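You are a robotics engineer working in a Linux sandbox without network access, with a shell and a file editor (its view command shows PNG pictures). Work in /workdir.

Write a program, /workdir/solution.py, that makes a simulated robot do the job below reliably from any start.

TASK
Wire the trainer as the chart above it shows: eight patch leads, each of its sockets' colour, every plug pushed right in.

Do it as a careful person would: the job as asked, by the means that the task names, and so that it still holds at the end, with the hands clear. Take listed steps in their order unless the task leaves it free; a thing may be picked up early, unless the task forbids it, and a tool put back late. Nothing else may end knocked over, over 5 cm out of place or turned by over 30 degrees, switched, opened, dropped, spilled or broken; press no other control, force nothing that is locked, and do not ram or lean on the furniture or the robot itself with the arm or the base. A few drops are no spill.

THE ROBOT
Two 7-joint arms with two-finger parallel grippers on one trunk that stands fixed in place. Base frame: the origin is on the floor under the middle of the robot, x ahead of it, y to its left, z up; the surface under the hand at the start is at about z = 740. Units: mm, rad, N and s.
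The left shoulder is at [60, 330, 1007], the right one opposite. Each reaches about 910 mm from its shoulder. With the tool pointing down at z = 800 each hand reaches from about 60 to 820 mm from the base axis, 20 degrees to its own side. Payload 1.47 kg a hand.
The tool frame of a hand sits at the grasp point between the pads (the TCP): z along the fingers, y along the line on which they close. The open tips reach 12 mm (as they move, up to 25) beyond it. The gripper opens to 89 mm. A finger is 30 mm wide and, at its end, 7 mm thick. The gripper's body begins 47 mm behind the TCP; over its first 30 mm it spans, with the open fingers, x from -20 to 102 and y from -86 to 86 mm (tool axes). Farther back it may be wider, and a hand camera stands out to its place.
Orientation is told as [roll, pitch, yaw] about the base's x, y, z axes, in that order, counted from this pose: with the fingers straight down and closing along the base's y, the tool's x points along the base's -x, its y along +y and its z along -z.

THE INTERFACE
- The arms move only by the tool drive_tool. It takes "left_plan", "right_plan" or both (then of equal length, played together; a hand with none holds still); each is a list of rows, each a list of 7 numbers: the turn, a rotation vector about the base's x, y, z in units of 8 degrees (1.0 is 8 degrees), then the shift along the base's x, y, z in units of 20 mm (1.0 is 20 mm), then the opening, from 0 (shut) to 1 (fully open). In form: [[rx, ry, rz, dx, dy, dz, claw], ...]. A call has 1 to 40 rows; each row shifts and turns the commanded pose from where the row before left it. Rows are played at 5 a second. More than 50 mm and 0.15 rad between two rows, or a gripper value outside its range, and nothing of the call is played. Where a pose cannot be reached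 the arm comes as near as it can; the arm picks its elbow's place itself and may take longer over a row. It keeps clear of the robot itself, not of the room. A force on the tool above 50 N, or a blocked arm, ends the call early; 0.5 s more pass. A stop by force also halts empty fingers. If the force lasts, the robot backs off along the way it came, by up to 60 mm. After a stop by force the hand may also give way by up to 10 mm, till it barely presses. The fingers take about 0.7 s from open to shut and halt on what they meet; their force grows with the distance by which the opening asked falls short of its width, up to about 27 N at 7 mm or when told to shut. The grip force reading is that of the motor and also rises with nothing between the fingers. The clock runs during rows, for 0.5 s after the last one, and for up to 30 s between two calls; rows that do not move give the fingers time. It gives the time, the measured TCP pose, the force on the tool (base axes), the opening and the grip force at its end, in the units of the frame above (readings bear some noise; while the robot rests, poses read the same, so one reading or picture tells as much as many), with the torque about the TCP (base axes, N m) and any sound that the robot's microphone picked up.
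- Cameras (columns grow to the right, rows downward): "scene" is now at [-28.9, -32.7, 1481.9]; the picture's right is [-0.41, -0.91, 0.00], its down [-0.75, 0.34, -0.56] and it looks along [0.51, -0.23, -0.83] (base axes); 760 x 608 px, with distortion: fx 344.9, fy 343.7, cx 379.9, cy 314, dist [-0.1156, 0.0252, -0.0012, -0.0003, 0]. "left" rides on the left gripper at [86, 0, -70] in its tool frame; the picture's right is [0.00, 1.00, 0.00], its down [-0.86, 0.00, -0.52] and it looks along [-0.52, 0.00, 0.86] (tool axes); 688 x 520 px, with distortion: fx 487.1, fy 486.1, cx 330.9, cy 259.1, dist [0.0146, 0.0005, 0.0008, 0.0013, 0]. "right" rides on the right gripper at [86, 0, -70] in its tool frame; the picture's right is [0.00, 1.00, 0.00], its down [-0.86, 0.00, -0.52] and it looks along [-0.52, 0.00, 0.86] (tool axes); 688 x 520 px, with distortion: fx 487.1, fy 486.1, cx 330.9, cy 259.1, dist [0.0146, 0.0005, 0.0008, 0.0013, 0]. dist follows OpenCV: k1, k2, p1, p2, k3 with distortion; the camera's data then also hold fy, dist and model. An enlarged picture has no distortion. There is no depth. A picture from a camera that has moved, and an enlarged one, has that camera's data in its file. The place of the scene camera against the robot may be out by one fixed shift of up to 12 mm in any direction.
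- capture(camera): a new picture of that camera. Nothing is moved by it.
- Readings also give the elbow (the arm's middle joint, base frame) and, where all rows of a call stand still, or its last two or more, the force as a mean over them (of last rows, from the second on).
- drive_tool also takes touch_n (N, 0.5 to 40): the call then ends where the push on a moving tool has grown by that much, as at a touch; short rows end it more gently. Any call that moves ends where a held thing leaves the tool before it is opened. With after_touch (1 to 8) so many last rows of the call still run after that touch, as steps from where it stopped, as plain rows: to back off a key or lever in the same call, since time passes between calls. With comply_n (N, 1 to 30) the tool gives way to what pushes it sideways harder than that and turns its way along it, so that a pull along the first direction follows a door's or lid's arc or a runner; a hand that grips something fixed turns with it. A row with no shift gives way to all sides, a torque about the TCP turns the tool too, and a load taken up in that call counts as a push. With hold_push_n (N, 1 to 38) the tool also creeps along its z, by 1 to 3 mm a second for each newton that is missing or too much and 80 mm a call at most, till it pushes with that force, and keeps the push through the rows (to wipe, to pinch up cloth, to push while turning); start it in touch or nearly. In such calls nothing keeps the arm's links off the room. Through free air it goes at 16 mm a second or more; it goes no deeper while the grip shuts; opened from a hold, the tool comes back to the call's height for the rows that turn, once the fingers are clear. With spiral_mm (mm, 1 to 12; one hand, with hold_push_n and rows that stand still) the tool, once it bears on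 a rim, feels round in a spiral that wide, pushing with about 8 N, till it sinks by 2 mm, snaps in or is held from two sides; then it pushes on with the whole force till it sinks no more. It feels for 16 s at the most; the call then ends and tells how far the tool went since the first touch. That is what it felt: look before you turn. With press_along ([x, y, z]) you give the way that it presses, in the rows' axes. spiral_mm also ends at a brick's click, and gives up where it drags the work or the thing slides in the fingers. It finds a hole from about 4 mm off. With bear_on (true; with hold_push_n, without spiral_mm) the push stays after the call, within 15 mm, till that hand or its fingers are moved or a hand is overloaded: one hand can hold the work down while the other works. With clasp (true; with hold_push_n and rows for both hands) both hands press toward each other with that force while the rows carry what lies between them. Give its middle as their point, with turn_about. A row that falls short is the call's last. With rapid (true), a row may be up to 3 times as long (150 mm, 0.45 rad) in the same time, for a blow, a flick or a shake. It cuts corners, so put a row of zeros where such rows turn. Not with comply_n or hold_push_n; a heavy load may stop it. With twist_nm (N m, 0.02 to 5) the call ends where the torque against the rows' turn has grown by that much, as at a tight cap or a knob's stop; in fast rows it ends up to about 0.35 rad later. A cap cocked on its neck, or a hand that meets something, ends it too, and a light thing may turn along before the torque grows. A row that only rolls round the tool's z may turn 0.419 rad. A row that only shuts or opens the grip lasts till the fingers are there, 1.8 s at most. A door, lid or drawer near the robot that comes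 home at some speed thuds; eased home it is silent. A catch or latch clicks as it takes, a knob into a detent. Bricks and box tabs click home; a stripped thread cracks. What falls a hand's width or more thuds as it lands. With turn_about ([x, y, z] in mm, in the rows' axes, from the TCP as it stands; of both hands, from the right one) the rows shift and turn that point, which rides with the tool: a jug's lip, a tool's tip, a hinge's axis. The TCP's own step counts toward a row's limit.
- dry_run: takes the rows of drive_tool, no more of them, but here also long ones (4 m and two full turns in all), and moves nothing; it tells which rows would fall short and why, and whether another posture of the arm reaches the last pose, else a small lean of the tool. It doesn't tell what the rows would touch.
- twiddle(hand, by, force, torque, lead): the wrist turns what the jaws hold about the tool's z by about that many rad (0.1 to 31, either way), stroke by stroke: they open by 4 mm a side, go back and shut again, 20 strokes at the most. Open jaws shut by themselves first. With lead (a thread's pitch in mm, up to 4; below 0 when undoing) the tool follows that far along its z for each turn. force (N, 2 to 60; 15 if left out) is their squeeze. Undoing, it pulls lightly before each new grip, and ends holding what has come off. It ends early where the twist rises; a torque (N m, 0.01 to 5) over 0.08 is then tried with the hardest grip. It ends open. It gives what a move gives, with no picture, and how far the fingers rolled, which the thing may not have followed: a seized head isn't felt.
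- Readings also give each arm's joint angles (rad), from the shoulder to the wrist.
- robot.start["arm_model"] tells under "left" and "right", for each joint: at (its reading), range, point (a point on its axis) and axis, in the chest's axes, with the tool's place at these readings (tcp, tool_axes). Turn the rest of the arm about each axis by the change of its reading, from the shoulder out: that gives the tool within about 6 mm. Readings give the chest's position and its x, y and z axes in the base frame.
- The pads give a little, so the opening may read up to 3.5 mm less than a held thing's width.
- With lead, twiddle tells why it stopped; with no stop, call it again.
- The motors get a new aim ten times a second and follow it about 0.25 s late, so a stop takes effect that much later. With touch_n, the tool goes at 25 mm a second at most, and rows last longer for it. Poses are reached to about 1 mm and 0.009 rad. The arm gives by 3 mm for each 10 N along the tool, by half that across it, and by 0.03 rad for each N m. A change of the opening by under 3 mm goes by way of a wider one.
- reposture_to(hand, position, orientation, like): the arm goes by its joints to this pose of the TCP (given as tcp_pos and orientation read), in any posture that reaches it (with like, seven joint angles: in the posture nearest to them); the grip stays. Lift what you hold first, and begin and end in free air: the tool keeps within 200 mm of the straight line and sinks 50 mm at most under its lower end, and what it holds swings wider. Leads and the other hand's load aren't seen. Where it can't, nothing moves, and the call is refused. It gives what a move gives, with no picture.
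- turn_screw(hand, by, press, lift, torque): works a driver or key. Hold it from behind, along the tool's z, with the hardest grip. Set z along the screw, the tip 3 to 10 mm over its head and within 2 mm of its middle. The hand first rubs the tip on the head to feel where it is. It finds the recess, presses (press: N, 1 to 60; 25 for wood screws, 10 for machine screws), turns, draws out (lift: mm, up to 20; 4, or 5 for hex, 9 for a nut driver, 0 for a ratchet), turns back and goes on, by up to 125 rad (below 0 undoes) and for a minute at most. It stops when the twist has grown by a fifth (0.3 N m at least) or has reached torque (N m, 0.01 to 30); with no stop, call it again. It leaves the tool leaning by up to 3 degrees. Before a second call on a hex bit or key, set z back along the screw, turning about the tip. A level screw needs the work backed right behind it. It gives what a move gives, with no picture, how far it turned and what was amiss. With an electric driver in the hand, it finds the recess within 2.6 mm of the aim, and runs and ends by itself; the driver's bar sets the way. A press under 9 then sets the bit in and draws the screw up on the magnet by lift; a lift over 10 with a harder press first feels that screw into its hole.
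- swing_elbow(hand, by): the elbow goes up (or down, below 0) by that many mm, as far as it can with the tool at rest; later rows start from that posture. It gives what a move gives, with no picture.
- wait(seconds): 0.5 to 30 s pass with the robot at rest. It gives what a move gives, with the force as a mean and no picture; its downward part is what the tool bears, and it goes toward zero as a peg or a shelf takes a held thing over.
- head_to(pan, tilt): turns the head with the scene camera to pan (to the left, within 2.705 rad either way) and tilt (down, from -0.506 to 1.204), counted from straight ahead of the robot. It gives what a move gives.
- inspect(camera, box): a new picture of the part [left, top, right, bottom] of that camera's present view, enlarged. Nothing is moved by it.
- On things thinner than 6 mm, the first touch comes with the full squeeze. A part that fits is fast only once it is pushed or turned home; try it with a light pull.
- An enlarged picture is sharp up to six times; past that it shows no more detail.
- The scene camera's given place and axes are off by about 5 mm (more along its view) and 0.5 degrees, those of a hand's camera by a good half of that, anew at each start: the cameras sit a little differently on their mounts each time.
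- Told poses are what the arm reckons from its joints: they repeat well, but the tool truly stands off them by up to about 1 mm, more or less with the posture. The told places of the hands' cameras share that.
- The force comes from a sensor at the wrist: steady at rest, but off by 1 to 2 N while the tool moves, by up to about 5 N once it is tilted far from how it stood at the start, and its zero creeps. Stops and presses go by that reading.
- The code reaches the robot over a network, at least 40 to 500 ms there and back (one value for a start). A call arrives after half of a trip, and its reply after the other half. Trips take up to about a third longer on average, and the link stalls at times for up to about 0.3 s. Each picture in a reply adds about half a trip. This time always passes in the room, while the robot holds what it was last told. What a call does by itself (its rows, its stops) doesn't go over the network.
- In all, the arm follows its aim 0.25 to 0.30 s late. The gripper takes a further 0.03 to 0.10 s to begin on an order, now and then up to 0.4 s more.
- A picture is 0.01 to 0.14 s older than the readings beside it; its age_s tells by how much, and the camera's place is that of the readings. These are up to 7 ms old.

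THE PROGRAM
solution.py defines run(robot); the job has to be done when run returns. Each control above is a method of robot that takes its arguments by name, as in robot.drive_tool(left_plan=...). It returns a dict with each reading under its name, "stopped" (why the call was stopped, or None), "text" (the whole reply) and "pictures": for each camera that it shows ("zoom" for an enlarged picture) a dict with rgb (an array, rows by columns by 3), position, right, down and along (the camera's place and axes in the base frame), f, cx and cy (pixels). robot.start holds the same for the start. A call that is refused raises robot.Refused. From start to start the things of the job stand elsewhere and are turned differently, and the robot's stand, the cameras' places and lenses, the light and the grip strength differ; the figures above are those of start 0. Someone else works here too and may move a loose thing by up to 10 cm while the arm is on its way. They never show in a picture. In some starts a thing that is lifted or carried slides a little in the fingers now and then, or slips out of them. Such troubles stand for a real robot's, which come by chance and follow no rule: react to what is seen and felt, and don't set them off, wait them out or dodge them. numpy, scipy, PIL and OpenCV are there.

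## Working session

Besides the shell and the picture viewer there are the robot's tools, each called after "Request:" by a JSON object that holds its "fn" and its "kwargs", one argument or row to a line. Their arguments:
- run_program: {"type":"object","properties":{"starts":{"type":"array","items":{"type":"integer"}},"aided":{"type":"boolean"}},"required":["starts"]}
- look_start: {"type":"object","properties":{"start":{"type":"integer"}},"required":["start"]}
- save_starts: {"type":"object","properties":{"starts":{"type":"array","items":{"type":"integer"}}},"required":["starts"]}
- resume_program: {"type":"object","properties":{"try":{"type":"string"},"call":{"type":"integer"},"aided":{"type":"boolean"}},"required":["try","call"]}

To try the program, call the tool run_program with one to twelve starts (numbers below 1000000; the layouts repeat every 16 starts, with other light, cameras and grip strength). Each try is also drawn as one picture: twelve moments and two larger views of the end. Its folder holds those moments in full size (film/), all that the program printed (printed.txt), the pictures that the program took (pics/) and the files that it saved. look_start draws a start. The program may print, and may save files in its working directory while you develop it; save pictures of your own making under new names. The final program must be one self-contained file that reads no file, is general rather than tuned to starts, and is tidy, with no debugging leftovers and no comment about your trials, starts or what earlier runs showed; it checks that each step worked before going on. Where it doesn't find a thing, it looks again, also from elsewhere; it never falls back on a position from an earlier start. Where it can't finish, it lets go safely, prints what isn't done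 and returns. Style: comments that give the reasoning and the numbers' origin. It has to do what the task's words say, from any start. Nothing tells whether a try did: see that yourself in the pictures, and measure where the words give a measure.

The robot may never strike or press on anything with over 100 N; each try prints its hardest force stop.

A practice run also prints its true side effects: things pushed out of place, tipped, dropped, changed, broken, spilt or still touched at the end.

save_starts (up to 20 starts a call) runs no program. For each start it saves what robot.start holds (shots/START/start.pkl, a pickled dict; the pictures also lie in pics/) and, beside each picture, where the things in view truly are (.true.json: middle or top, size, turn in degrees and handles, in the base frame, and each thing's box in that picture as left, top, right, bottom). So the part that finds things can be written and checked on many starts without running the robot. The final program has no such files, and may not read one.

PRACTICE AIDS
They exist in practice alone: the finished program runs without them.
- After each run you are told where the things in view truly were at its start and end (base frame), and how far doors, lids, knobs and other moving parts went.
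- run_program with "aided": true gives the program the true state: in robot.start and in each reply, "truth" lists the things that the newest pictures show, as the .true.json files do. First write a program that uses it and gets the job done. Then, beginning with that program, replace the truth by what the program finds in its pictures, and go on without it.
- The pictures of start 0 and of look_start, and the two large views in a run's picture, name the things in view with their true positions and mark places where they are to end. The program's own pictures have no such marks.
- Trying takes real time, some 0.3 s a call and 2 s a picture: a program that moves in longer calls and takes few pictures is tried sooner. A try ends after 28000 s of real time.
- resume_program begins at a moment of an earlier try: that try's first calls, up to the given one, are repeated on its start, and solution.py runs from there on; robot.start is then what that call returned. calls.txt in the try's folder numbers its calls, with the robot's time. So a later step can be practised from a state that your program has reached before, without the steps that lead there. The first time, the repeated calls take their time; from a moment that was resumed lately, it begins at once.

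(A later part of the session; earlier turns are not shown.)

Request:
{"fn": "run_program", "kwargs": {
  "starts": [98,99,100,103,104,106,108,110],
  "aided": true
}}

```text
start 98: the program ran to its end; ended at 849 s after 453 calls; force stops 0; side effects: none; picture: runs/023_start98/film.png
truly, at the start (base frame, mm): red patch lead middle [354.0, 766.0, 743.0]; red plug middle [329.0, 668.0, 746.0], turned -4.0 degrees; red plug middle [367.0, 666.0, 746.0], turned -4.0 degrees; blue patch lead middle [528.0, 797.0, 743.0]; blue plug middle [531.0, 696.0, 746.0], turned 13.0 degrees; blue plug middle [568.0, 704.0, 746.0], turned 13.0 degrees; yellow patch lead middle [292.0, 680.0, 743.0]; yellow patch lead middle [401.0, 182.0, 747.0]; yellow plug middle [339.0, 263.0, 746.0], turned 11.0 degrees; yellow plug middle [376.0, 270.0, 746.0], turned 11.0 degrees; yellow patch lead middle [464.0, 752.0, 743.0]; yellow plug middle [444.0, 653.0, 746.0], turned -1.0 degrees; yellow plug middle [482.0, 653.0, 746.0], turned -1.0 degrees; green patch lead middle [424.0, 71.0, 743.0]; green plug middle [393.0, 167.0, 746.0], turned 7.0 degrees; green plug middle [430.0, 172.0, 746.0], turned 7.0 degrees
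truly, at the end (base frame, mm): red patch lead middle [354.0, 766.0, 743.0]; red plug middle [329.0, 668.0, 746.0], turned -4.0 degrees; red plug middle [367.0, 666.0, 746.0], turned -4.0 degrees; blue patch lead middle [528.0, 797.0, 743.0]; blue plug middle [531.0, 696.0, 746.0], turned 13.0 degrees; blue plug middle [568.0, 704.0, 746.0], turned 13.0 degrees; yellow patch lead middle [337.0, 406.0, 773.0]; yellow plug middle [418.0, 431.0, 807.0], turned 99.0 degrees; yellow patch lead middle [430.0, 423.0, 859.0]; yellow plug middle [418.0, 347.0, 807.0], turned 115.0 degrees; yellow plug middle [478.0, 431.0, 868.0], turned 152.0 degrees; yellow patch lead middle [464.0, 752.0, 743.0]; yellow plug middle [444.0, 653.0, 746.0], turned -1.0 degrees; yellow plug middle [482.0, 653.0, 746.0], turned -1.0 degrees; green patch lead middle [454.0, 329.0, 885.0]; green plug middle [418.0, 305.0, 807.0], turned 114.0 degrees
Not done: no plug in upper socket 1, upper socket 2, upper socket 3, upper socket 5, upper socket 7, upper socket 8, lower socket 1, lower socket 2, lower socket 3, lower socket 8 (counted from the left). Last trouble: the green plug keeps sliding from between the fingers.

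start 99: the program ran to its end; ended at 974 s after 532 calls; force stops 0; side effects: none; picture: runs/023_start99/film.png
truly, at the start (base frame, mm): red patch lead middle [504.0, 397.0, 743.0]; red plug middle [471.0, 301.0, 746.0], turned -9.0 degrees; red plug middle [508.0, 296.0, 746.0], turned -9.0 degrees; blue patch lead middle [732.0, 543.0, 743.0]; blue plug middle [699.0, 447.0, 746.0], turned -8.0 degrees; blue plug middle [736.0, 442.0, 746.0], turned -8.0 degrees; yellow patch lead middle [537.0, 495.0, 744.0]; yellow plug middle [500.0, 401.0, 746.0], turned -14.0 degrees; yellow plug middle [534.0, 395.0, 746.0], turned -10.0 degrees; yellow patch lead middle [511.0, -97.0, 743.0]; yellow plug middle [521.0, 4.0, 746.0], turned -16.0 degrees; yellow plug middle [557.0, -7.0, 746.0], turned -16.0 degrees; yellow patch lead middle [584.0, 472.0, 743.0]; yellow plug middle [602.0, 373.0, 746.0], turned 19.0 degrees; yellow plug middle [637.0, 386.0, 746.0], turned 22.0 degrees; green patch lead middle [617.0, -169.0, 743.0]
truly, at the end (base frame, mm): red patch lead middle [505.0, 397.0, 743.0]; red plug middle [469.0, 302.0, 746.0], turned -11.0 degrees; red plug middle [508.0, 296.0, 746.0], turned -9.0 degrees; blue patch lead middle [732.0, 543.0, 743.0]; blue plug middle [699.0, 447.0, 746.0], turned -8.0 degrees; blue plug middle [736.0, 442.0, 746.0], turned -8.0 degrees; yellow patch lead middle [536.0, 495.0, 743.0]; yellow plug middle [500.0, 401.0, 746.0], turned -12.0 degrees; yellow plug middle [535.0, 394.0, 746.0], turned -10.0 degrees; yellow patch lead middle [575.0, 157.0, 870.0]; yellow plug middle [678.0, 181.0, 867.0], turned -114.0 degrees; yellow plug middle [618.0, 97.0, 808.0], turned 114.0 degrees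; yellow patch lead middle [496.0, 147.0, 810.0]; yellow plug middle [618.0, 181.0, 807.0], turned 99.0 degrees; yellow plug middle [444.0, 36.0, 746.0], turned 164.0 degrees; green patch lead middle [516.0, 112.0, 782.0]
Not done: no plug in upper socket 1, upper socket 2, upper socket 3, upper socket 5, upper socket 6, upper socket 7, upper socket 8, lower socket 1, lower socket 2, lower socket 3, lower socket 8 (counted from the left). Last trouble: the free green plug couldn't be taken as it lay.

start 100: the program ran to its end; ended at 1021 s after 475 calls; force stops 0; side effects: none; picture: runs/023_start100/film.png
truly, at the start (base frame, mm): red patch lead middle [469.0, 352.0, 745.0]; red plug middle [443.0, 263.0, 746.0], turned -18.0 degrees; red plug middle [468.0, 250.0, 746.0], turned -21.0 degrees; blue patch lead middle [628.0, 492.0, 743.0]; blue plug middle [583.0, 401.0, 746.0], turned -16.0 degrees; blue plug middle [619.0, 391.0, 746.0], turned -16.0 degrees; yellow patch lead middle [343.0, 355.0, 743.0]; yellow plug middle [344.0, 254.0, 746.0], turned 11.0 degrees; yellow plug middle [381.0, 261.0, 746.0], turned 11.0 degrees; yellow patch lead middle [533.0, -272.0, 743.0]; yellow plug middle [504.0, -175.0, 746.0], turned 6.0 degrees; yellow plug middle [542.0, -171.0, 746.0], turned 6.0 degrees; yellow patch lead middle [414.0, 440.0, 743.0]; yellow plug middle [418.0, 339.0, 746.0], turned 13.0 degrees; yellow plug middle [455.0, 348.0, 746.0], turned 13.0 degrees; green patch lead middle [442.0, -129.0, 748.0]
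truly, at the end (base frame, mm): red patch lead middle [469.0, 352.0, 745.0]; red plug middle [443.0, 263.0, 746.0], turned -18.0 degrees; red plug middle [468.0, 250.0, 746.0], turned -21.0 degrees; blue patch lead middle [628.0, 492.0, 743.0]; blue plug middle [583.0, 401.0, 746.0], turned -16.0 degrees; blue plug middle [619.0, 391.0, 746.0], turned -16.0 degrees; yellow patch lead middle [442.0, 68.0, 791.0]; yellow plug middle [518.0, 131.0, 807.0], turned 98.0 degrees; yellow plug middle [363.0, 136.0, 746.0], turned -149.0 degrees; yellow patch lead middle [489.0, 117.0, 870.0]; yellow plug middle [518.0, 47.0, 808.0], turned 115.0 degrees; yellow plug middle [578.0, 131.0, 868.0], turned 117.0 degrees; yellow patch lead middle [414.0, 440.0, 743.0]; yellow plug middle [418.0, 339.0, 746.0], turned 14.0 degrees; yellow plug middle [455.0, 348.0, 746.0], turned 13.0 degrees; green patch lead middle [436.0, 36.0, 787.0]
Not done: no plug in upper socket 1, upper socket 2, upper socket 3, upper socket 5, upper socket 6, upper socket 7, upper socket 8, lower socket 1, lower socket 2, lower socket 3, lower socket 8 (counted from the left). Last trouble: the fingers came down on something.

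start 103: the program ran to its end; ended at 968 s after 486 calls; force stops 0; side effects: none; picture: runs/023_start103/film.png
truly, at the start (base frame, mm): red patch lead middle [298.0, 391.0, 743.0]; red plug middle [308.0, 291.0, 746.0], turned 17.0 degrees; red plug middle [344.0, 301.0, 746.0], turned 17.0 degrees; blue patch lead middle [655.0, 499.0, 743.0]; blue plug middle [615.0, 406.0, 746.0], turned -12.0 degrees; blue plug middle [652.0, 398.0, 746.0], turned -12.0 degrees; yellow patch lead middle [381.0, 473.0, 743.0]; yellow plug middle [379.0, 372.0, 746.0], turned 10.0 degrees; yellow plug middle [416.0, 378.0, 746.0], turned 10.0 degrees; yellow patch lead middle [300.0, -67.0, 743.0]; yellow plug middle [334.0, 28.0, 746.0], turned -31.0 degrees; yellow plug middle [367.0, 8.0, 746.0], turned -31.0 degrees; yellow patch lead middle [497.0, 478.0, 743.0]; yellow plug middle [487.0, 377.0, 746.0], turned 5.0 degrees; yellow plug middle [524.0, 380.0, 746.0], turned 5.0 degrees; green patch lead middle [432.0, -161.0, 743.0]
truly, at the end (base frame, mm): red patch lead middle [298.0, 392.0, 743.0]; red plug middle [301.0, 289.0, 746.0], turned 15.0 degrees; red plug middle [352.0, 304.0, 746.0], turned 20.0 degrees; blue patch lead middle [655.0, 499.0, 743.0]; blue plug middle [615.0, 406.0, 746.0], turned -12.0 degrees; blue plug middle [652.0, 398.0, 746.0], turned -12.0 degrees; yellow patch lead middle [364.0, 179.0, 772.0]; yellow plug middle [297.0, 68.0, 746.0], turned 165.0 degrees; yellow plug middle [468.0, 181.0, 807.0], turned 99.0 degrees; yellow patch lead middle [443.0, 176.0, 866.0]; yellow plug middle [528.0, 181.0, 868.0], turned 165.0 degrees; yellow plug middle [468.0, 97.0, 808.0], turned 115.0 degrees;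 yellow patch lead middle [497.0, 478.0, 743.0]; yellow plug middle [487.0, 377.0, 746.0], turned 5.0 degrees; yellow plug middle [524.0, 380.0, 746.0], turned 5.0 degrees; green patch lead middle [433.0, 106.0, 874.0]
Not done: no plug in upper socket 1, upper socket 2, upper socket 3, upper socket 5, upper socket 7, upper socket 8, lower socket 1, lower socket 2, lower socket 3, lower socket 8 (counted from the left). Last trouble: the free yellow plug couldn't be taken as it lay.

start 104: the program ran to its end; ended at 1006 s after 480 calls; force stops 1, the hardest at 50 N; side effects: none; picture: runs/023_start104/film.png
truly, at the start (base frame, mm): red patch lead middle [402.0, 340.0, 743.0]; red plug middle [402.0, 238.0, 746.0], turned 10.0 degrees; red plug middle [439.0, 245.0, 746.0], turned 10.0 degrees; blue patch lead middle [602.0, 492.0, 743.0]; blue plug middle [639.0, 397.0, 746.0], turned 32.0 degrees; blue plug middle [671.0, 418.0, 746.0], turned 32.0 degrees; yellow patch lead middle [495.0, 366.0, 743.0]; yellow plug middle [490.0, 265.0, 746.0], turned 8.0 degrees; yellow plug middle [528.0, 270.0, 746.0], turned 8.0 degrees; yellow patch lead middle [570.0, -254.0, 743.0]; yellow plug middle [557.0, -154.0, 746.0], turned -4.0 degrees; yellow plug middle [595.0, -156.0, 746.0], turned -4.0 degrees; yellow patch lead middle [533.0, 454.0, 743.0]; yellow plug middle [536.0, 353.0, 746.0], turned 13.0 degrees; yellow plug middle [573.0, 361.0, 746.0], turned 13.0 degrees; green patch lead middle [492.0, -252.0, 743.0]
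truly, at the end (base frame, mm): red patch lead middle [402.0, 340.0, 743.0]; red plug middle [402.0, 238.0, 746.0], turned 10.0 degrees; red plug middle [439.0, 245.0, 746.0], turned 10.0 degrees; blue patch lead middle [602.0, 492.0, 743.0]; blue plug middle [639.0, 397.0, 746.0], turned 32.0 degrees; blue plug middle [671.0, 418.0, 746.0], turned 32.0 degrees; yellow patch lead middle [457.0, 129.0, 811.0]; yellow plug middle [568.0, 131.0, 807.0], turned 99.0 degrees; yellow plug middle [424.0, 31.0, 746.0], turned -11.0 degrees; yellow patch lead middle [539.0, 114.0, 853.0]; yellow plug middle [568.0, 47.0, 807.0], turned 115.0 degrees; yellow plug middle [628.0, 131.0, 867.0], turned 111.0 degrees; yellow patch lead middle [533.0, 454.0, 743.0]; yellow plug middle [536.0, 353.0, 746.0], turned 13.0 degrees; yellow plug middle [573.0, 361.0, 746.0], turned 13.0 degrees; green patch lead middle [541.0, 62.0, 863.0]
Not done: no plug in upper socket 1, upper socket 2, upper socket 3, upper socket 5, upper socket 7, upper socket 8, lower socket 1, lower socket 2, lower socket 3, lower socket 8 (counted from the left). Last trouble: the right hand was stopped: stopped in row 11 (right hand): the force on the tool changed by as much as was asked; the commanded pose now lies on the row's line, as far along as the tool got.

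start 106: the program ran to its end; ended at 906 s after 464 calls; force stops 0; side effects: none; picture: runs/023_start106/film.png
truly, at the start (base frame, mm): red patch lead middle [510.0, 508.0, 743.0]; red plug middle [476.0, 413.0, 746.0], turned -9.0 degrees; red plug middle [513.0, 407.0, 746.0], turned -9.0 degrees; blue patch lead middle [714.0, 634.0, 743.0]; blue plug middle [642.0, 562.0, 746.0], turned -34.0 degrees; blue plug middle [673.0, 541.0, 746.0], turned -34.0 degrees; yellow patch lead middle [444.0, 593.0, 743.0]; yellow plug middle [428.0, 493.0, 746.0], turned 2.0 degrees; yellow plug middle [466.0, 494.0, 746.0], turned 2.0 degrees; yellow patch lead middle [574.0, -59.0, 743.0]; yellow plug middle [553.0, 40.0, 746.0], turned 1.0 degrees; yellow plug middle [591.0, 40.0, 746.0], turned 1.0 degrees; yellow patch lead middle [560.0, 653.0, 743.0]; yellow plug middle [550.0, 552.0, 746.0], turned 5.0 degrees; yellow plug middle [588.0, 555.0, 746.0], turned 5.0 degrees; green patch lead middle [531.0, -133.0, 743.0]
truly, at the end (base frame, mm): red patch lead middle [510.0, 508.0, 743.0]; red plug middle [476.0, 413.0, 746.0], turned -9.0 degrees; red plug middle [513.0, 407.0, 746.0], turned -9.0 degrees; blue patch lead middle [714.0, 634.0, 743.0]; blue plug middle [642.0, 562.0, 746.0], turned -34.0 degrees; blue plug middle [673.0, 541.0, 746.0], turned -34.0 degrees; yellow patch lead middle [480.0, 295.0, 785.0]; yellow plug middle [568.0, 281.0, 808.0], turned 100.0 degrees; yellow plug middle [425.0, 395.0, 746.0], turned -163.0 degrees; yellow patch lead middle [557.0, 273.0, 850.0]; yellow plug middle [568.0, 197.0, 808.0], turned 114.0 degrees; yellow plug middle [628.0, 281.0, 867.0], turned 109.0 degrees; yellow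 patch lead middle [560.0, 653.0, 743.0]; yellow plug middle [550.0, 552.0, 746.0], turned 5.0 degrees; yellow plug middle [588.0, 555.0, 746.0], turned 5.0 degrees; green patch lead middle [534.0, 206.0, 875.0]
Not done: no plug in upper socket 1, upper socket 2, upper socket 3, upper socket 5, upper socket 7, upper socket 8, lower socket 1, lower socket 2, lower socket 3, lower socket 8 (counted from the left). Last trouble: the left hand was stopped: stopped in row 10 (left hand): the force on the tool changed by as much as was asked; the commanded pose now lies on the row's line, as far along as the tool got.

start 108: the program ran to its end; ended at 979 s after 533 calls; force stops 0; side effects: none; picture: runs/023_start108/film.png
truly, at the start (base frame, mm): red patch lead middle [555.0, 348.0, 743.0]; red plug middle [535.0, 249.0, 746.0], turned -1.0 degrees; red plug middle [573.0, 249.0, 746.0], turned -1.0 degrees; blue patch lead middle [769.0, 314.0, 743.0]; blue plug middle [805.0, 220.0, 746.0], turned 32.0 degrees; blue plug middle [837.0, 239.0, 746.0], turned 32.0 degrees; yellow patch lead middle [464.0, 285.0, 743.0]; yellow plug middle [434.0, 188.0, 746.0], turned -6.0 degrees; yellow plug middle [472.0, 184.0, 746.0], turned -6.0 degrees; yellow patch lead middle [572.0, -266.0, 745.0]; yellow plug middle [542.0, -170.0, 746.0], turned 3.0 degrees; yellow plug middle [580.0, -168.0, 746.0], turned 3.0 degrees; yellow patch lead middle [625.0, 332.0, 743.0]; yellow plug middle [625.0, 230.0, 746.0], turned 11.0 degrees; yellow plug middle [662.0, 237.0, 746.0], turned 11.0 degrees; green patch lead middle [576.0, -379.0, 743.0]
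truly, at the end (base frame, mm): red patch lead middle [555.0, 348.0, 743.0]; red plug middle [535.0, 249.0, 746.0], turned -1.0 degrees; red plug middle [573.0, 249.0, 746.0], turned -1.0 degrees; blue patch lead middle [769.0, 314.0, 743.0]; blue plug middle [805.0, 220.0, 746.0], turned 32.0 degrees; blue plug middle [837.0, 239.0, 746.0], turned 32.0 degrees; yellow patch lead middle [519.0, 86.0, 775.0]; yellow plug middle [458.0, 226.0, 746.0], turned 13.0 degrees; yellow plug middle [618.0, 31.0, 808.0], turned 99.0 degrees; yellow patch lead middle [592.0, 4.0, 867.0]; yellow plug middle [618.0, -53.0, 807.0], turned 82.0 degrees; yellow plug middle [678.0, 31.0, 867.0], turned 146.0 degrees; yellow patch lead middle [625.0, 332.0, 743.0]; yellow plug middle [625.0, 230.0, 746.0], turned 11.0 degrees; yellow plug middle [662.0, 237.0, 746.0], turned 11.0 degrees; green patch lead middle [576.0, -379.0, 743.0]
Not done: no plug in upper socket 1, upper socket 2, upper socket 3, upper socket 5, upper socket 6, upper socket 7, upper socket 8, lower socket 1, lower socket 2, lower socket 3, lower socket 8 (counted from the left). Last trouble: a cord lies across socket 3.

start 110: the program ran to its end; ended at 1054 s after 484 calls; force stops 0; side effects: patch out one lead b is still touched; picture: runs/023_start110/film.png
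truly, at the start (base frame, mm): red patch lead middle [274.0, 150.0, 743.0]; red plug middle [326.0, 66.0, 746.0], turned 39.0 degrees; red plug middle [355.0, 89.0, 746.0], turned 39.0 degrees; blue patch lead middle [544.0, 298.0, 743.0]; blue plug middle [530.0, 197.0, 746.0], turned 2.0 degrees; blue plug middle [567.0, 199.0, 746.0], turned 2.0 degrees; yellow patch lead middle [289.0, 306.0, 743.0]; yellow plug middle [271.0, 206.0, 746.0], turned 1.0 degrees; yellow plug middle [309.0, 206.0, 746.0], turned 1.0 degrees; yellow patch lead middle [354.0, -367.0, 743.0]; yellow plug middle [333.0, -268.0, 746.0], turned 1.0 degrees; yellow plug middle [371.0, -267.0, 746.0], turned 1.0 degrees; yellow patch lead middle [397.0, 269.0, 743.0]; yellow plug middle [402.0, 168.0, 746.0], turned 14.0 degrees; yellow plug middle [439.0, 177.0, 746.0], turned 14.0 degrees; green patch lead middle [356.0, -443.0, 744.0]
truly, at the end (base frame, mm): red patch lead middle [271.0, 147.0, 743.0]; red plug middle [326.0, 65.0, 746.0], turned 40.0 degrees; red plug middle [355.0, 90.0, 746.0], turned 42.0 degrees; blue patch lead middle [544.0, 298.0, 743.0]; blue plug middle [530.0, 197.0, 746.0], turned 2.0 degrees; blue plug middle [567.0, 199.0, 746.0], turned 2.0 degrees; yellow patch lead middle [289.0, 306.0, 743.0]; yellow plug middle [271.0, 206.0, 746.0], turned 1.0 degrees; yellow plug middle [309.0, 206.0, 746.0], turned 1.0 degrees; yellow patch lead middle [385.0, -93.0, 852.0]; yellow plug middle [418.0, -153.0, 807.0], turned 114.0 degrees; yellow plug middle [478.0, -69.0, 867.0], turned 83.0 degrees; yellow patch lead middle [317.0, -40.0, 779.0]; yellow plug middle [418.0, -69.0, 807.0], turned 91.0 degrees; yellow plug middle [281.0, 96.0, 746.0], turned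 -162.0 degrees; green patch lead middle [295.0, -228.0, 790.0]
Not done: no plug in upper socket 1, upper socket 2, upper socket 3, upper socket 5, upper socket 6, upper socket 7, upper socket 8, lower socket 1, lower socket 2, lower socket 3, lower socket 8 (counted from the left). Last trouble: the green plug isn't where it was.
```

```bash
cd /workdir; ls; cat dev/s3.sh; for s in 98 99 100 103 104 106 108 110; do echo "== $s"; grep -E "FORCE|SETBACK|gauged|unplug|lay again|BUG" runs/023_start$s/log.txt | cut -c1-170 | head -24; done
```

```text
build.sh
dev
pics
runs
shots
solution.py
src
src_v1
src_v2
src_v3
src_v4
src_v5
src_v6
src_v7
src_v7b
src_v8
start0
tmp
#!/bin/bash
# very compact summary: s3.sh run start
grep -E "===|SETBACK|move plug|pull cord|heard.*(pop|thud)" /workdir/runs/$(printf %03d $1)_start$2/log.txt | sed -E -e 's/^\[([0-9]+) [0-9]+s [0-9]+r\]/\1/' -e 's/=== lead ([0-9]+) ([0-9]+) None/==B\2/' -e 's/=== lead ([0-9]+) ([0-9]+) ([0-9]+)/==T\1/' -e 's/([0-9])\.[0-9]*/\1/g' -e 's/drive_tool.*heard.*(pop|thud).*/\U\1/' -e 's/reposture_to.*heard.*(pop|thud).*/\U\1/' -e 's/  */ /g' -e 's/SETBACK/!!/' -e 's/ to \[.*//' -e 's/the (left|right) hand was stopped: stopped in row [0-9]+ \((left|right) hand\): /STOP /' -e 's/the force on the tool changed by as much as was asked.*/touch/' -e "s/the free [a-z]+ plug couldn't be taken as it lay/not taken/" | cut -c1-${3:-62} | awk '{ if ($2 ~ /^==/) printf " %s@%s", substr($2,3),$1; else printf " {%s}", $0 } END {print ""}'
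== 98
[2 0s 3r] FORCE plan drop 3 again 5 slip 12
[76 158s 379r] FORCE slip
[77 159s 381r] SETBACK forced slip
[86 184s 406r] unplug 12.0 [-11.14  -0.9   -0.42] heard: 
[93 193s 427r] gauged -7.2 10.8
[169 330s 641r] FORCE drop
[174 336s 648r] SETBACK the yellow plug slipped out of the fingers
[212 421s 754r] SETBACK the free yellow plug couldn't be taken as it lay
[293 569s 976r] FORCE again
[293 569s 977r] lay again right -80 3.8 5.2 [-160.87 -305.57    6.5 ] [-0.26 -0.97  0.  ]
[299 586s 1005r] unplug 12.0 [-13.29   0.04  -0.5 ] heard: heard: heard: heard: heard: snapheard: pop
[311 622s 1099r] gauged 2.9 20.9
[362 698s 1217r] SETBACK the fingers didn't close on the green lead alone
[395 755s 1306r] SETBACK the green plug keeps sliding from between the fingers
== 99
[2 0s 3r] FORCE plan drop 5 again 3 slip 3
[126 252s 537r] FORCE again
[126 252s 538r] lay again right -80 2.1 14.2 [-195.  -235.     6.5] [-0. -1.  0.]
[132 271s 556r] unplug 11.9 [-11.55  -0.31   0.24] heard: heard: heard: snapheard: pop
[143 306s 626r] gauged 0.3 18.3
[183 381s 721r] FORCE slip
[184 383s 722r] SETBACK forced slip
[190 400s 736r] unplug 12.5 [-11.29   0.44  -0.83] 
[197 410s 754r] gauged -6.3 11.7
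[275 552s 1004r] FORCE drop
[280 558s 1017r] SETBACK the green plug slipped out of the fingers
[303 594s 1068r] SETBACK the free green plug couldn't be taken as it lay
[324 627s 1112r] SETBACK the free green plug couldn't be taken as it lay
[341 654s 1145r] SETBACK the free green plug couldn't be taken as it lay
[358 682s 1184r] SETBACK the free green plug couldn't be taken as it lay
[371 700s 1215r] lay again right -80 1.0 3.5 [-165.  -307.     6.5] [-0. -1.  0.]
[377 719s 1240r] unplug 11.9 [-11.69  -0.13   0.67] heard: heard: snapheard: pop
[392 755s 1339r] gauged 1.3 19.3
[435 824s 1439r] SETBACK the free green plug couldn't be taken as it lay
[456 856s 1476r] SETBACK the free green plug couldn't be taken as it lay
[477 886s 1514r] SETBACK the free green plug couldn't be taken as it lay
[498 920s 1556r] SETBACK the free green plug couldn't be taken as it lay
[519 951s 1604r] SETBACK the free green plug couldn't be taken as it lay
== 100
[2 0s 4r] FORCE plan drop 5 again 3 slip 11
[40 91s 194r] FORCE slip
[41 92s 199r] SETBACK forced slip
[47 111s 240r] unplug 12.0 [-11.91  -0.12   0.5 ] 
[56 124s 291r] gauged -7.2 10.8
[156 337s 641r] FORCE again
[156 337s 642r] lay again right -80 1.3 4.3 [-195.  -235.     6.5] [-0. -1.  0.]
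[162 356s 661r] unplug 12.0 [-12.14   0.21   0.1 ] heard: heard: heard: snapheard: pop
[175 395s 718r] gauged 1.7 19.7
[290 620s 1079r] FORCE drop
[295 627s 1090r] SETBACK the green plug slipped out of the fingers
[328 697s 1218r] SETBACK the free green plug couldn't be taken as it lay
[357 764s 1348r] SETBACK the free green plug couldn't be taken as it lay
[389 828s 1438r] SETBACK the green plug didn't snap into socket 5
[422 910s 1547r] SETBACK the fingers came down on something
[428 924s 1567r] lay again right -80 1.1 3.0 [-195.  -277.     6.5] [-0. -1.  0.]
[434 942s 1589r] unplug 12.0 [-12.08  -1.52  -0.12] heard: heard: heard: pop
[445 979s 1687r] gauged 0.2 18.2
== 103
[2 0s 4r] FORCE plan drop 3 again 5 slip -12
[40 89s 198r] gauged 1.7 20.7
[80 184s 424r] FORCE trail
[81 188s 433r] SETBACK forced
[181 409s 766r] FORCE drop
[186 416s 775r] SETBACK the yellow plug slipped out of the fingers
[209 454s 819r] SETBACK the free yellow plug couldn't be taken as it lay
[230 487s 862r] SETBACK the free yellow plug couldn't be taken as it lay
[251 519s 905r] SETBACK the free yellow plug couldn't be taken as it lay
[272 553s 948r] SETBACK the free yellow plug couldn't be taken as it lay
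[289 581s 991r] lay again right -80 1.6 8.5 [-205.87 -203.57    6.5 ] [-0.26 -0.97  0.  ]
[295 599s 1023r] unplug 11.9 [-11.86  -0.41  -1.62] heard: heard: heard: snapheard: pop
[309 637s 1124r] gauged 0.2 18.2
[405 808s 1397r] FORCE again
[405 808s 1398r] lay again right -80 1.1 0.8 [-165.  -307.     6.5] [ 0. -1.  0.]
[410 821s 1410r] unplug 11.9 [-12.15  -0.73  -0.39] heard: heard: snapheard: pop
[423 860s 1478r] gauged 0.7 18.7
== 104
[2 0s 3r] FORCE plan drop 5 again 3 slip 13
[121 261s 513r] FORCE slip
[122 262s 514r] SETBACK forced slip
[128 281s 534r] unplug 12.0 [-11.33   0.4   -0.96] heard: heard: 
[135 292s 558r] gauged -6.3 11.7
[157 317s 602r] FORCE again
[157 317s 603r] lay again right -80 1.0 5.3 [-175.87 -263.57    6.5 ] [-0.25 -0.97  0.  ]
[162 331s 617r] unplug 12.0 [-12.4   -0.76   0.38] heard: heard: heard: snapheard: pop
[175 368s 674r] gauged 0.7 18.7
[281 564s 951r] FORCE drop
[286 571s 965r] SETBACK the green plug slipped out of the fingers
[324 648s 1107r] SETBACK the right hand was stopped: stopped in row 14 (right hand): the force on the tool changed by as much as was asked; the commanded pose now lies on
[341 687s 1153r] SETBACK the fingers didn't close on the green lead alone
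[358 726s 1206r] SETBACK the green plug slipped out of the fingers
[370 760s 1247r] SETBACK the fingers came down on something
[390 814s 1338r] SETBACK the right hand was stopped: stopped in row 11 (right hand): the force on the tool changed by as much as was asked; the commanded pose now lies on
[396 830s 1357r] lay again right -80 1.7 2.1 [-165.  -307.     6.5] [ 0. -1.  0.]
[402 850s 1372r] unplug 12.0 [-12.14  -0.51   0.5 ] heard: heard: snapheard: pop
[415 886s 1431r] gauged 0.1 18.1
== 106
[2 0s 3r] FORCE plan drop 3 again 5 slip 12
[74 148s 353r] FORCE slip
[75 150s 354r] SETBACK forced slip
[81 166s 371r] unplug 12.2 [-11.12   0.1   -0.96] heard: 
[88 177s 395r] gauged -6.3 11.7
[160 310s 599r] FORCE drop
[165 316s 608r] SETBACK the yellow plug slipped out of the fingers
[206 410s 733r] SETBACK the left hand was stopped: stopped in row 12 (left hand): the force on the tool changed by as much as was asked; the commanded pose now lies on th
[220 444s 769r] SETBACK the fingers came down on something
[232 470s 805r] SETBACK the fingers came down on something
[256 521s 895r] SETBACK the left hand was stopped: stopped in row 10 (left hand): the force on the tool changed by as much as was asked; the commanded pose now lies on th
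[262 532s 910r] lay again right -80 1.1 3.4 [-165.  -265.     6.5] [ 0. -1.  0.]
[268 554s 929r] unplug 12.2 [-11.87   0.63   0.85] heard: heard: heard: snapheard: pop
[281 590s 1033r] gauged 1.1 19.1
[379 763s 1306r] FORCE again
[379 763s 1307r] lay again right -80 1.9 1.1 [-165.  -307.     6.5] [ 0. -1.  0.]
[384 780s 1324r] unplug 12.2 [-12.56  -0.7   -0.22] heard: heard: snapheard: pop
[395 815s 1390r] gauged 1.4 19.4
== 108
[2 0s 4r] FORCE plan drop 3 again 5 slip 12
[80 170s 382r] FORCE slip
[81 172s 384r] SETBACK forced slip
[87 188s 401r] unplug 11.9 [-11.39   0.35  -0.91] heard: 
[94 198s 423r] gauged -7.8 10.2
[171 344s 666r] FORCE drop
[176 350s 674r] SETBACK the yellow plug slipped out of the fingers
[199 386s 713r] SETBACK the free yellow plug couldn't be taken as it lay
[220 418s 747r] SETBACK the free yellow plug couldn't be taken as it lay
[241 447s 781r] SETBACK the free yellow plug couldn't be taken as it lay
[262 476s 820r] SETBACK the free yellow plug couldn't be taken as it lay
[279 501s 851r] lay again right -80 0.9 1.7 [-165.  -265.     6.5] [ 0. -1.  0.]
[284 516s 872r] unplug 2.8 [-11.46  -0.71   0.35] heard: heard: heard: snapheard: pop
[285 517s 874r] SETBACK no plug could be pulled from socket 13
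[305 550s 915r] lay again right -80 0.7 1.6 [-165.  -265.     6.5] [ 0. -1.  0.]
[310 565s 932r] unplug 12.2 [-12.03  -0.89  -0.46] 
[323 600s 1025r] gauged -9.7 8.3
[381 694s 1190r] SETBACK a cord lies across socket 3
[422 780s 1344r] gauged 1.7 11.8
[478 878s 1504r] FORCE again
[478 878s 1506r] lay again right -80 1.0 2.3 [-175.87 -305.57    6.5 ] [-0.26 -0.97  0.  ]
[483 892s 1521r] unplug 11.9 [-12.07  -1.04  -0.56] heard: heard: heard: snapheard: pop
[494 925s 1590r] gauged 1.6 19.6
== 110
[2 0s 4r] FORCE plan drop 5 again 3 slip 11
[38 102s 233r] FORCE slip
[39 104s 236r] SETBACK forced slip
[45 122s 266r] unplug 12.0 [-10.71   1.04   0.49] 
[54 136s 304r] gauged -10.0 8.0
[159 352s 626r] FORCE again
[159 352s 627r] lay again right -80 1.8 2.2 [-160.87 -263.57    6.5 ] [-0.26 -0.97  0.  ]
[164 366s 640r] unplug 12.0 [-13.14  -0.84  -0.79] heard: heard: heard: snapheard: pop
[175 402s 695r] gauged 1.8 19.8
[223 504s 855r] gauged 2.7 16.3
[291 639s 1096r] FORCE drop
[296 646s 1104r] SETBACK the green plug slipped out of the fingers
[325 699s 1160r] SETBACK the green plug isn't where it was
[351 761s 1242r] SETBACK the free green plug couldn't be taken as it lay
[383 830s 1335r] SETBACK the green plug isn't where it was
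[403 874s 1387r] SETBACK the green plug isn't where it was
[410 892s 1408r] lay again right -80 1.8 2.0 [-165.  -307.     6.5] [-0. -1.  0.]
[416 913s 1424r] unplug 12.4 [-11.72  -1.3    0.08] heard: heard: snapheard: pop
[428 952s 1492r] gauged -0.0 18.0
[475 1031s 1597r] SETBACK the green plug isn't where it was
```

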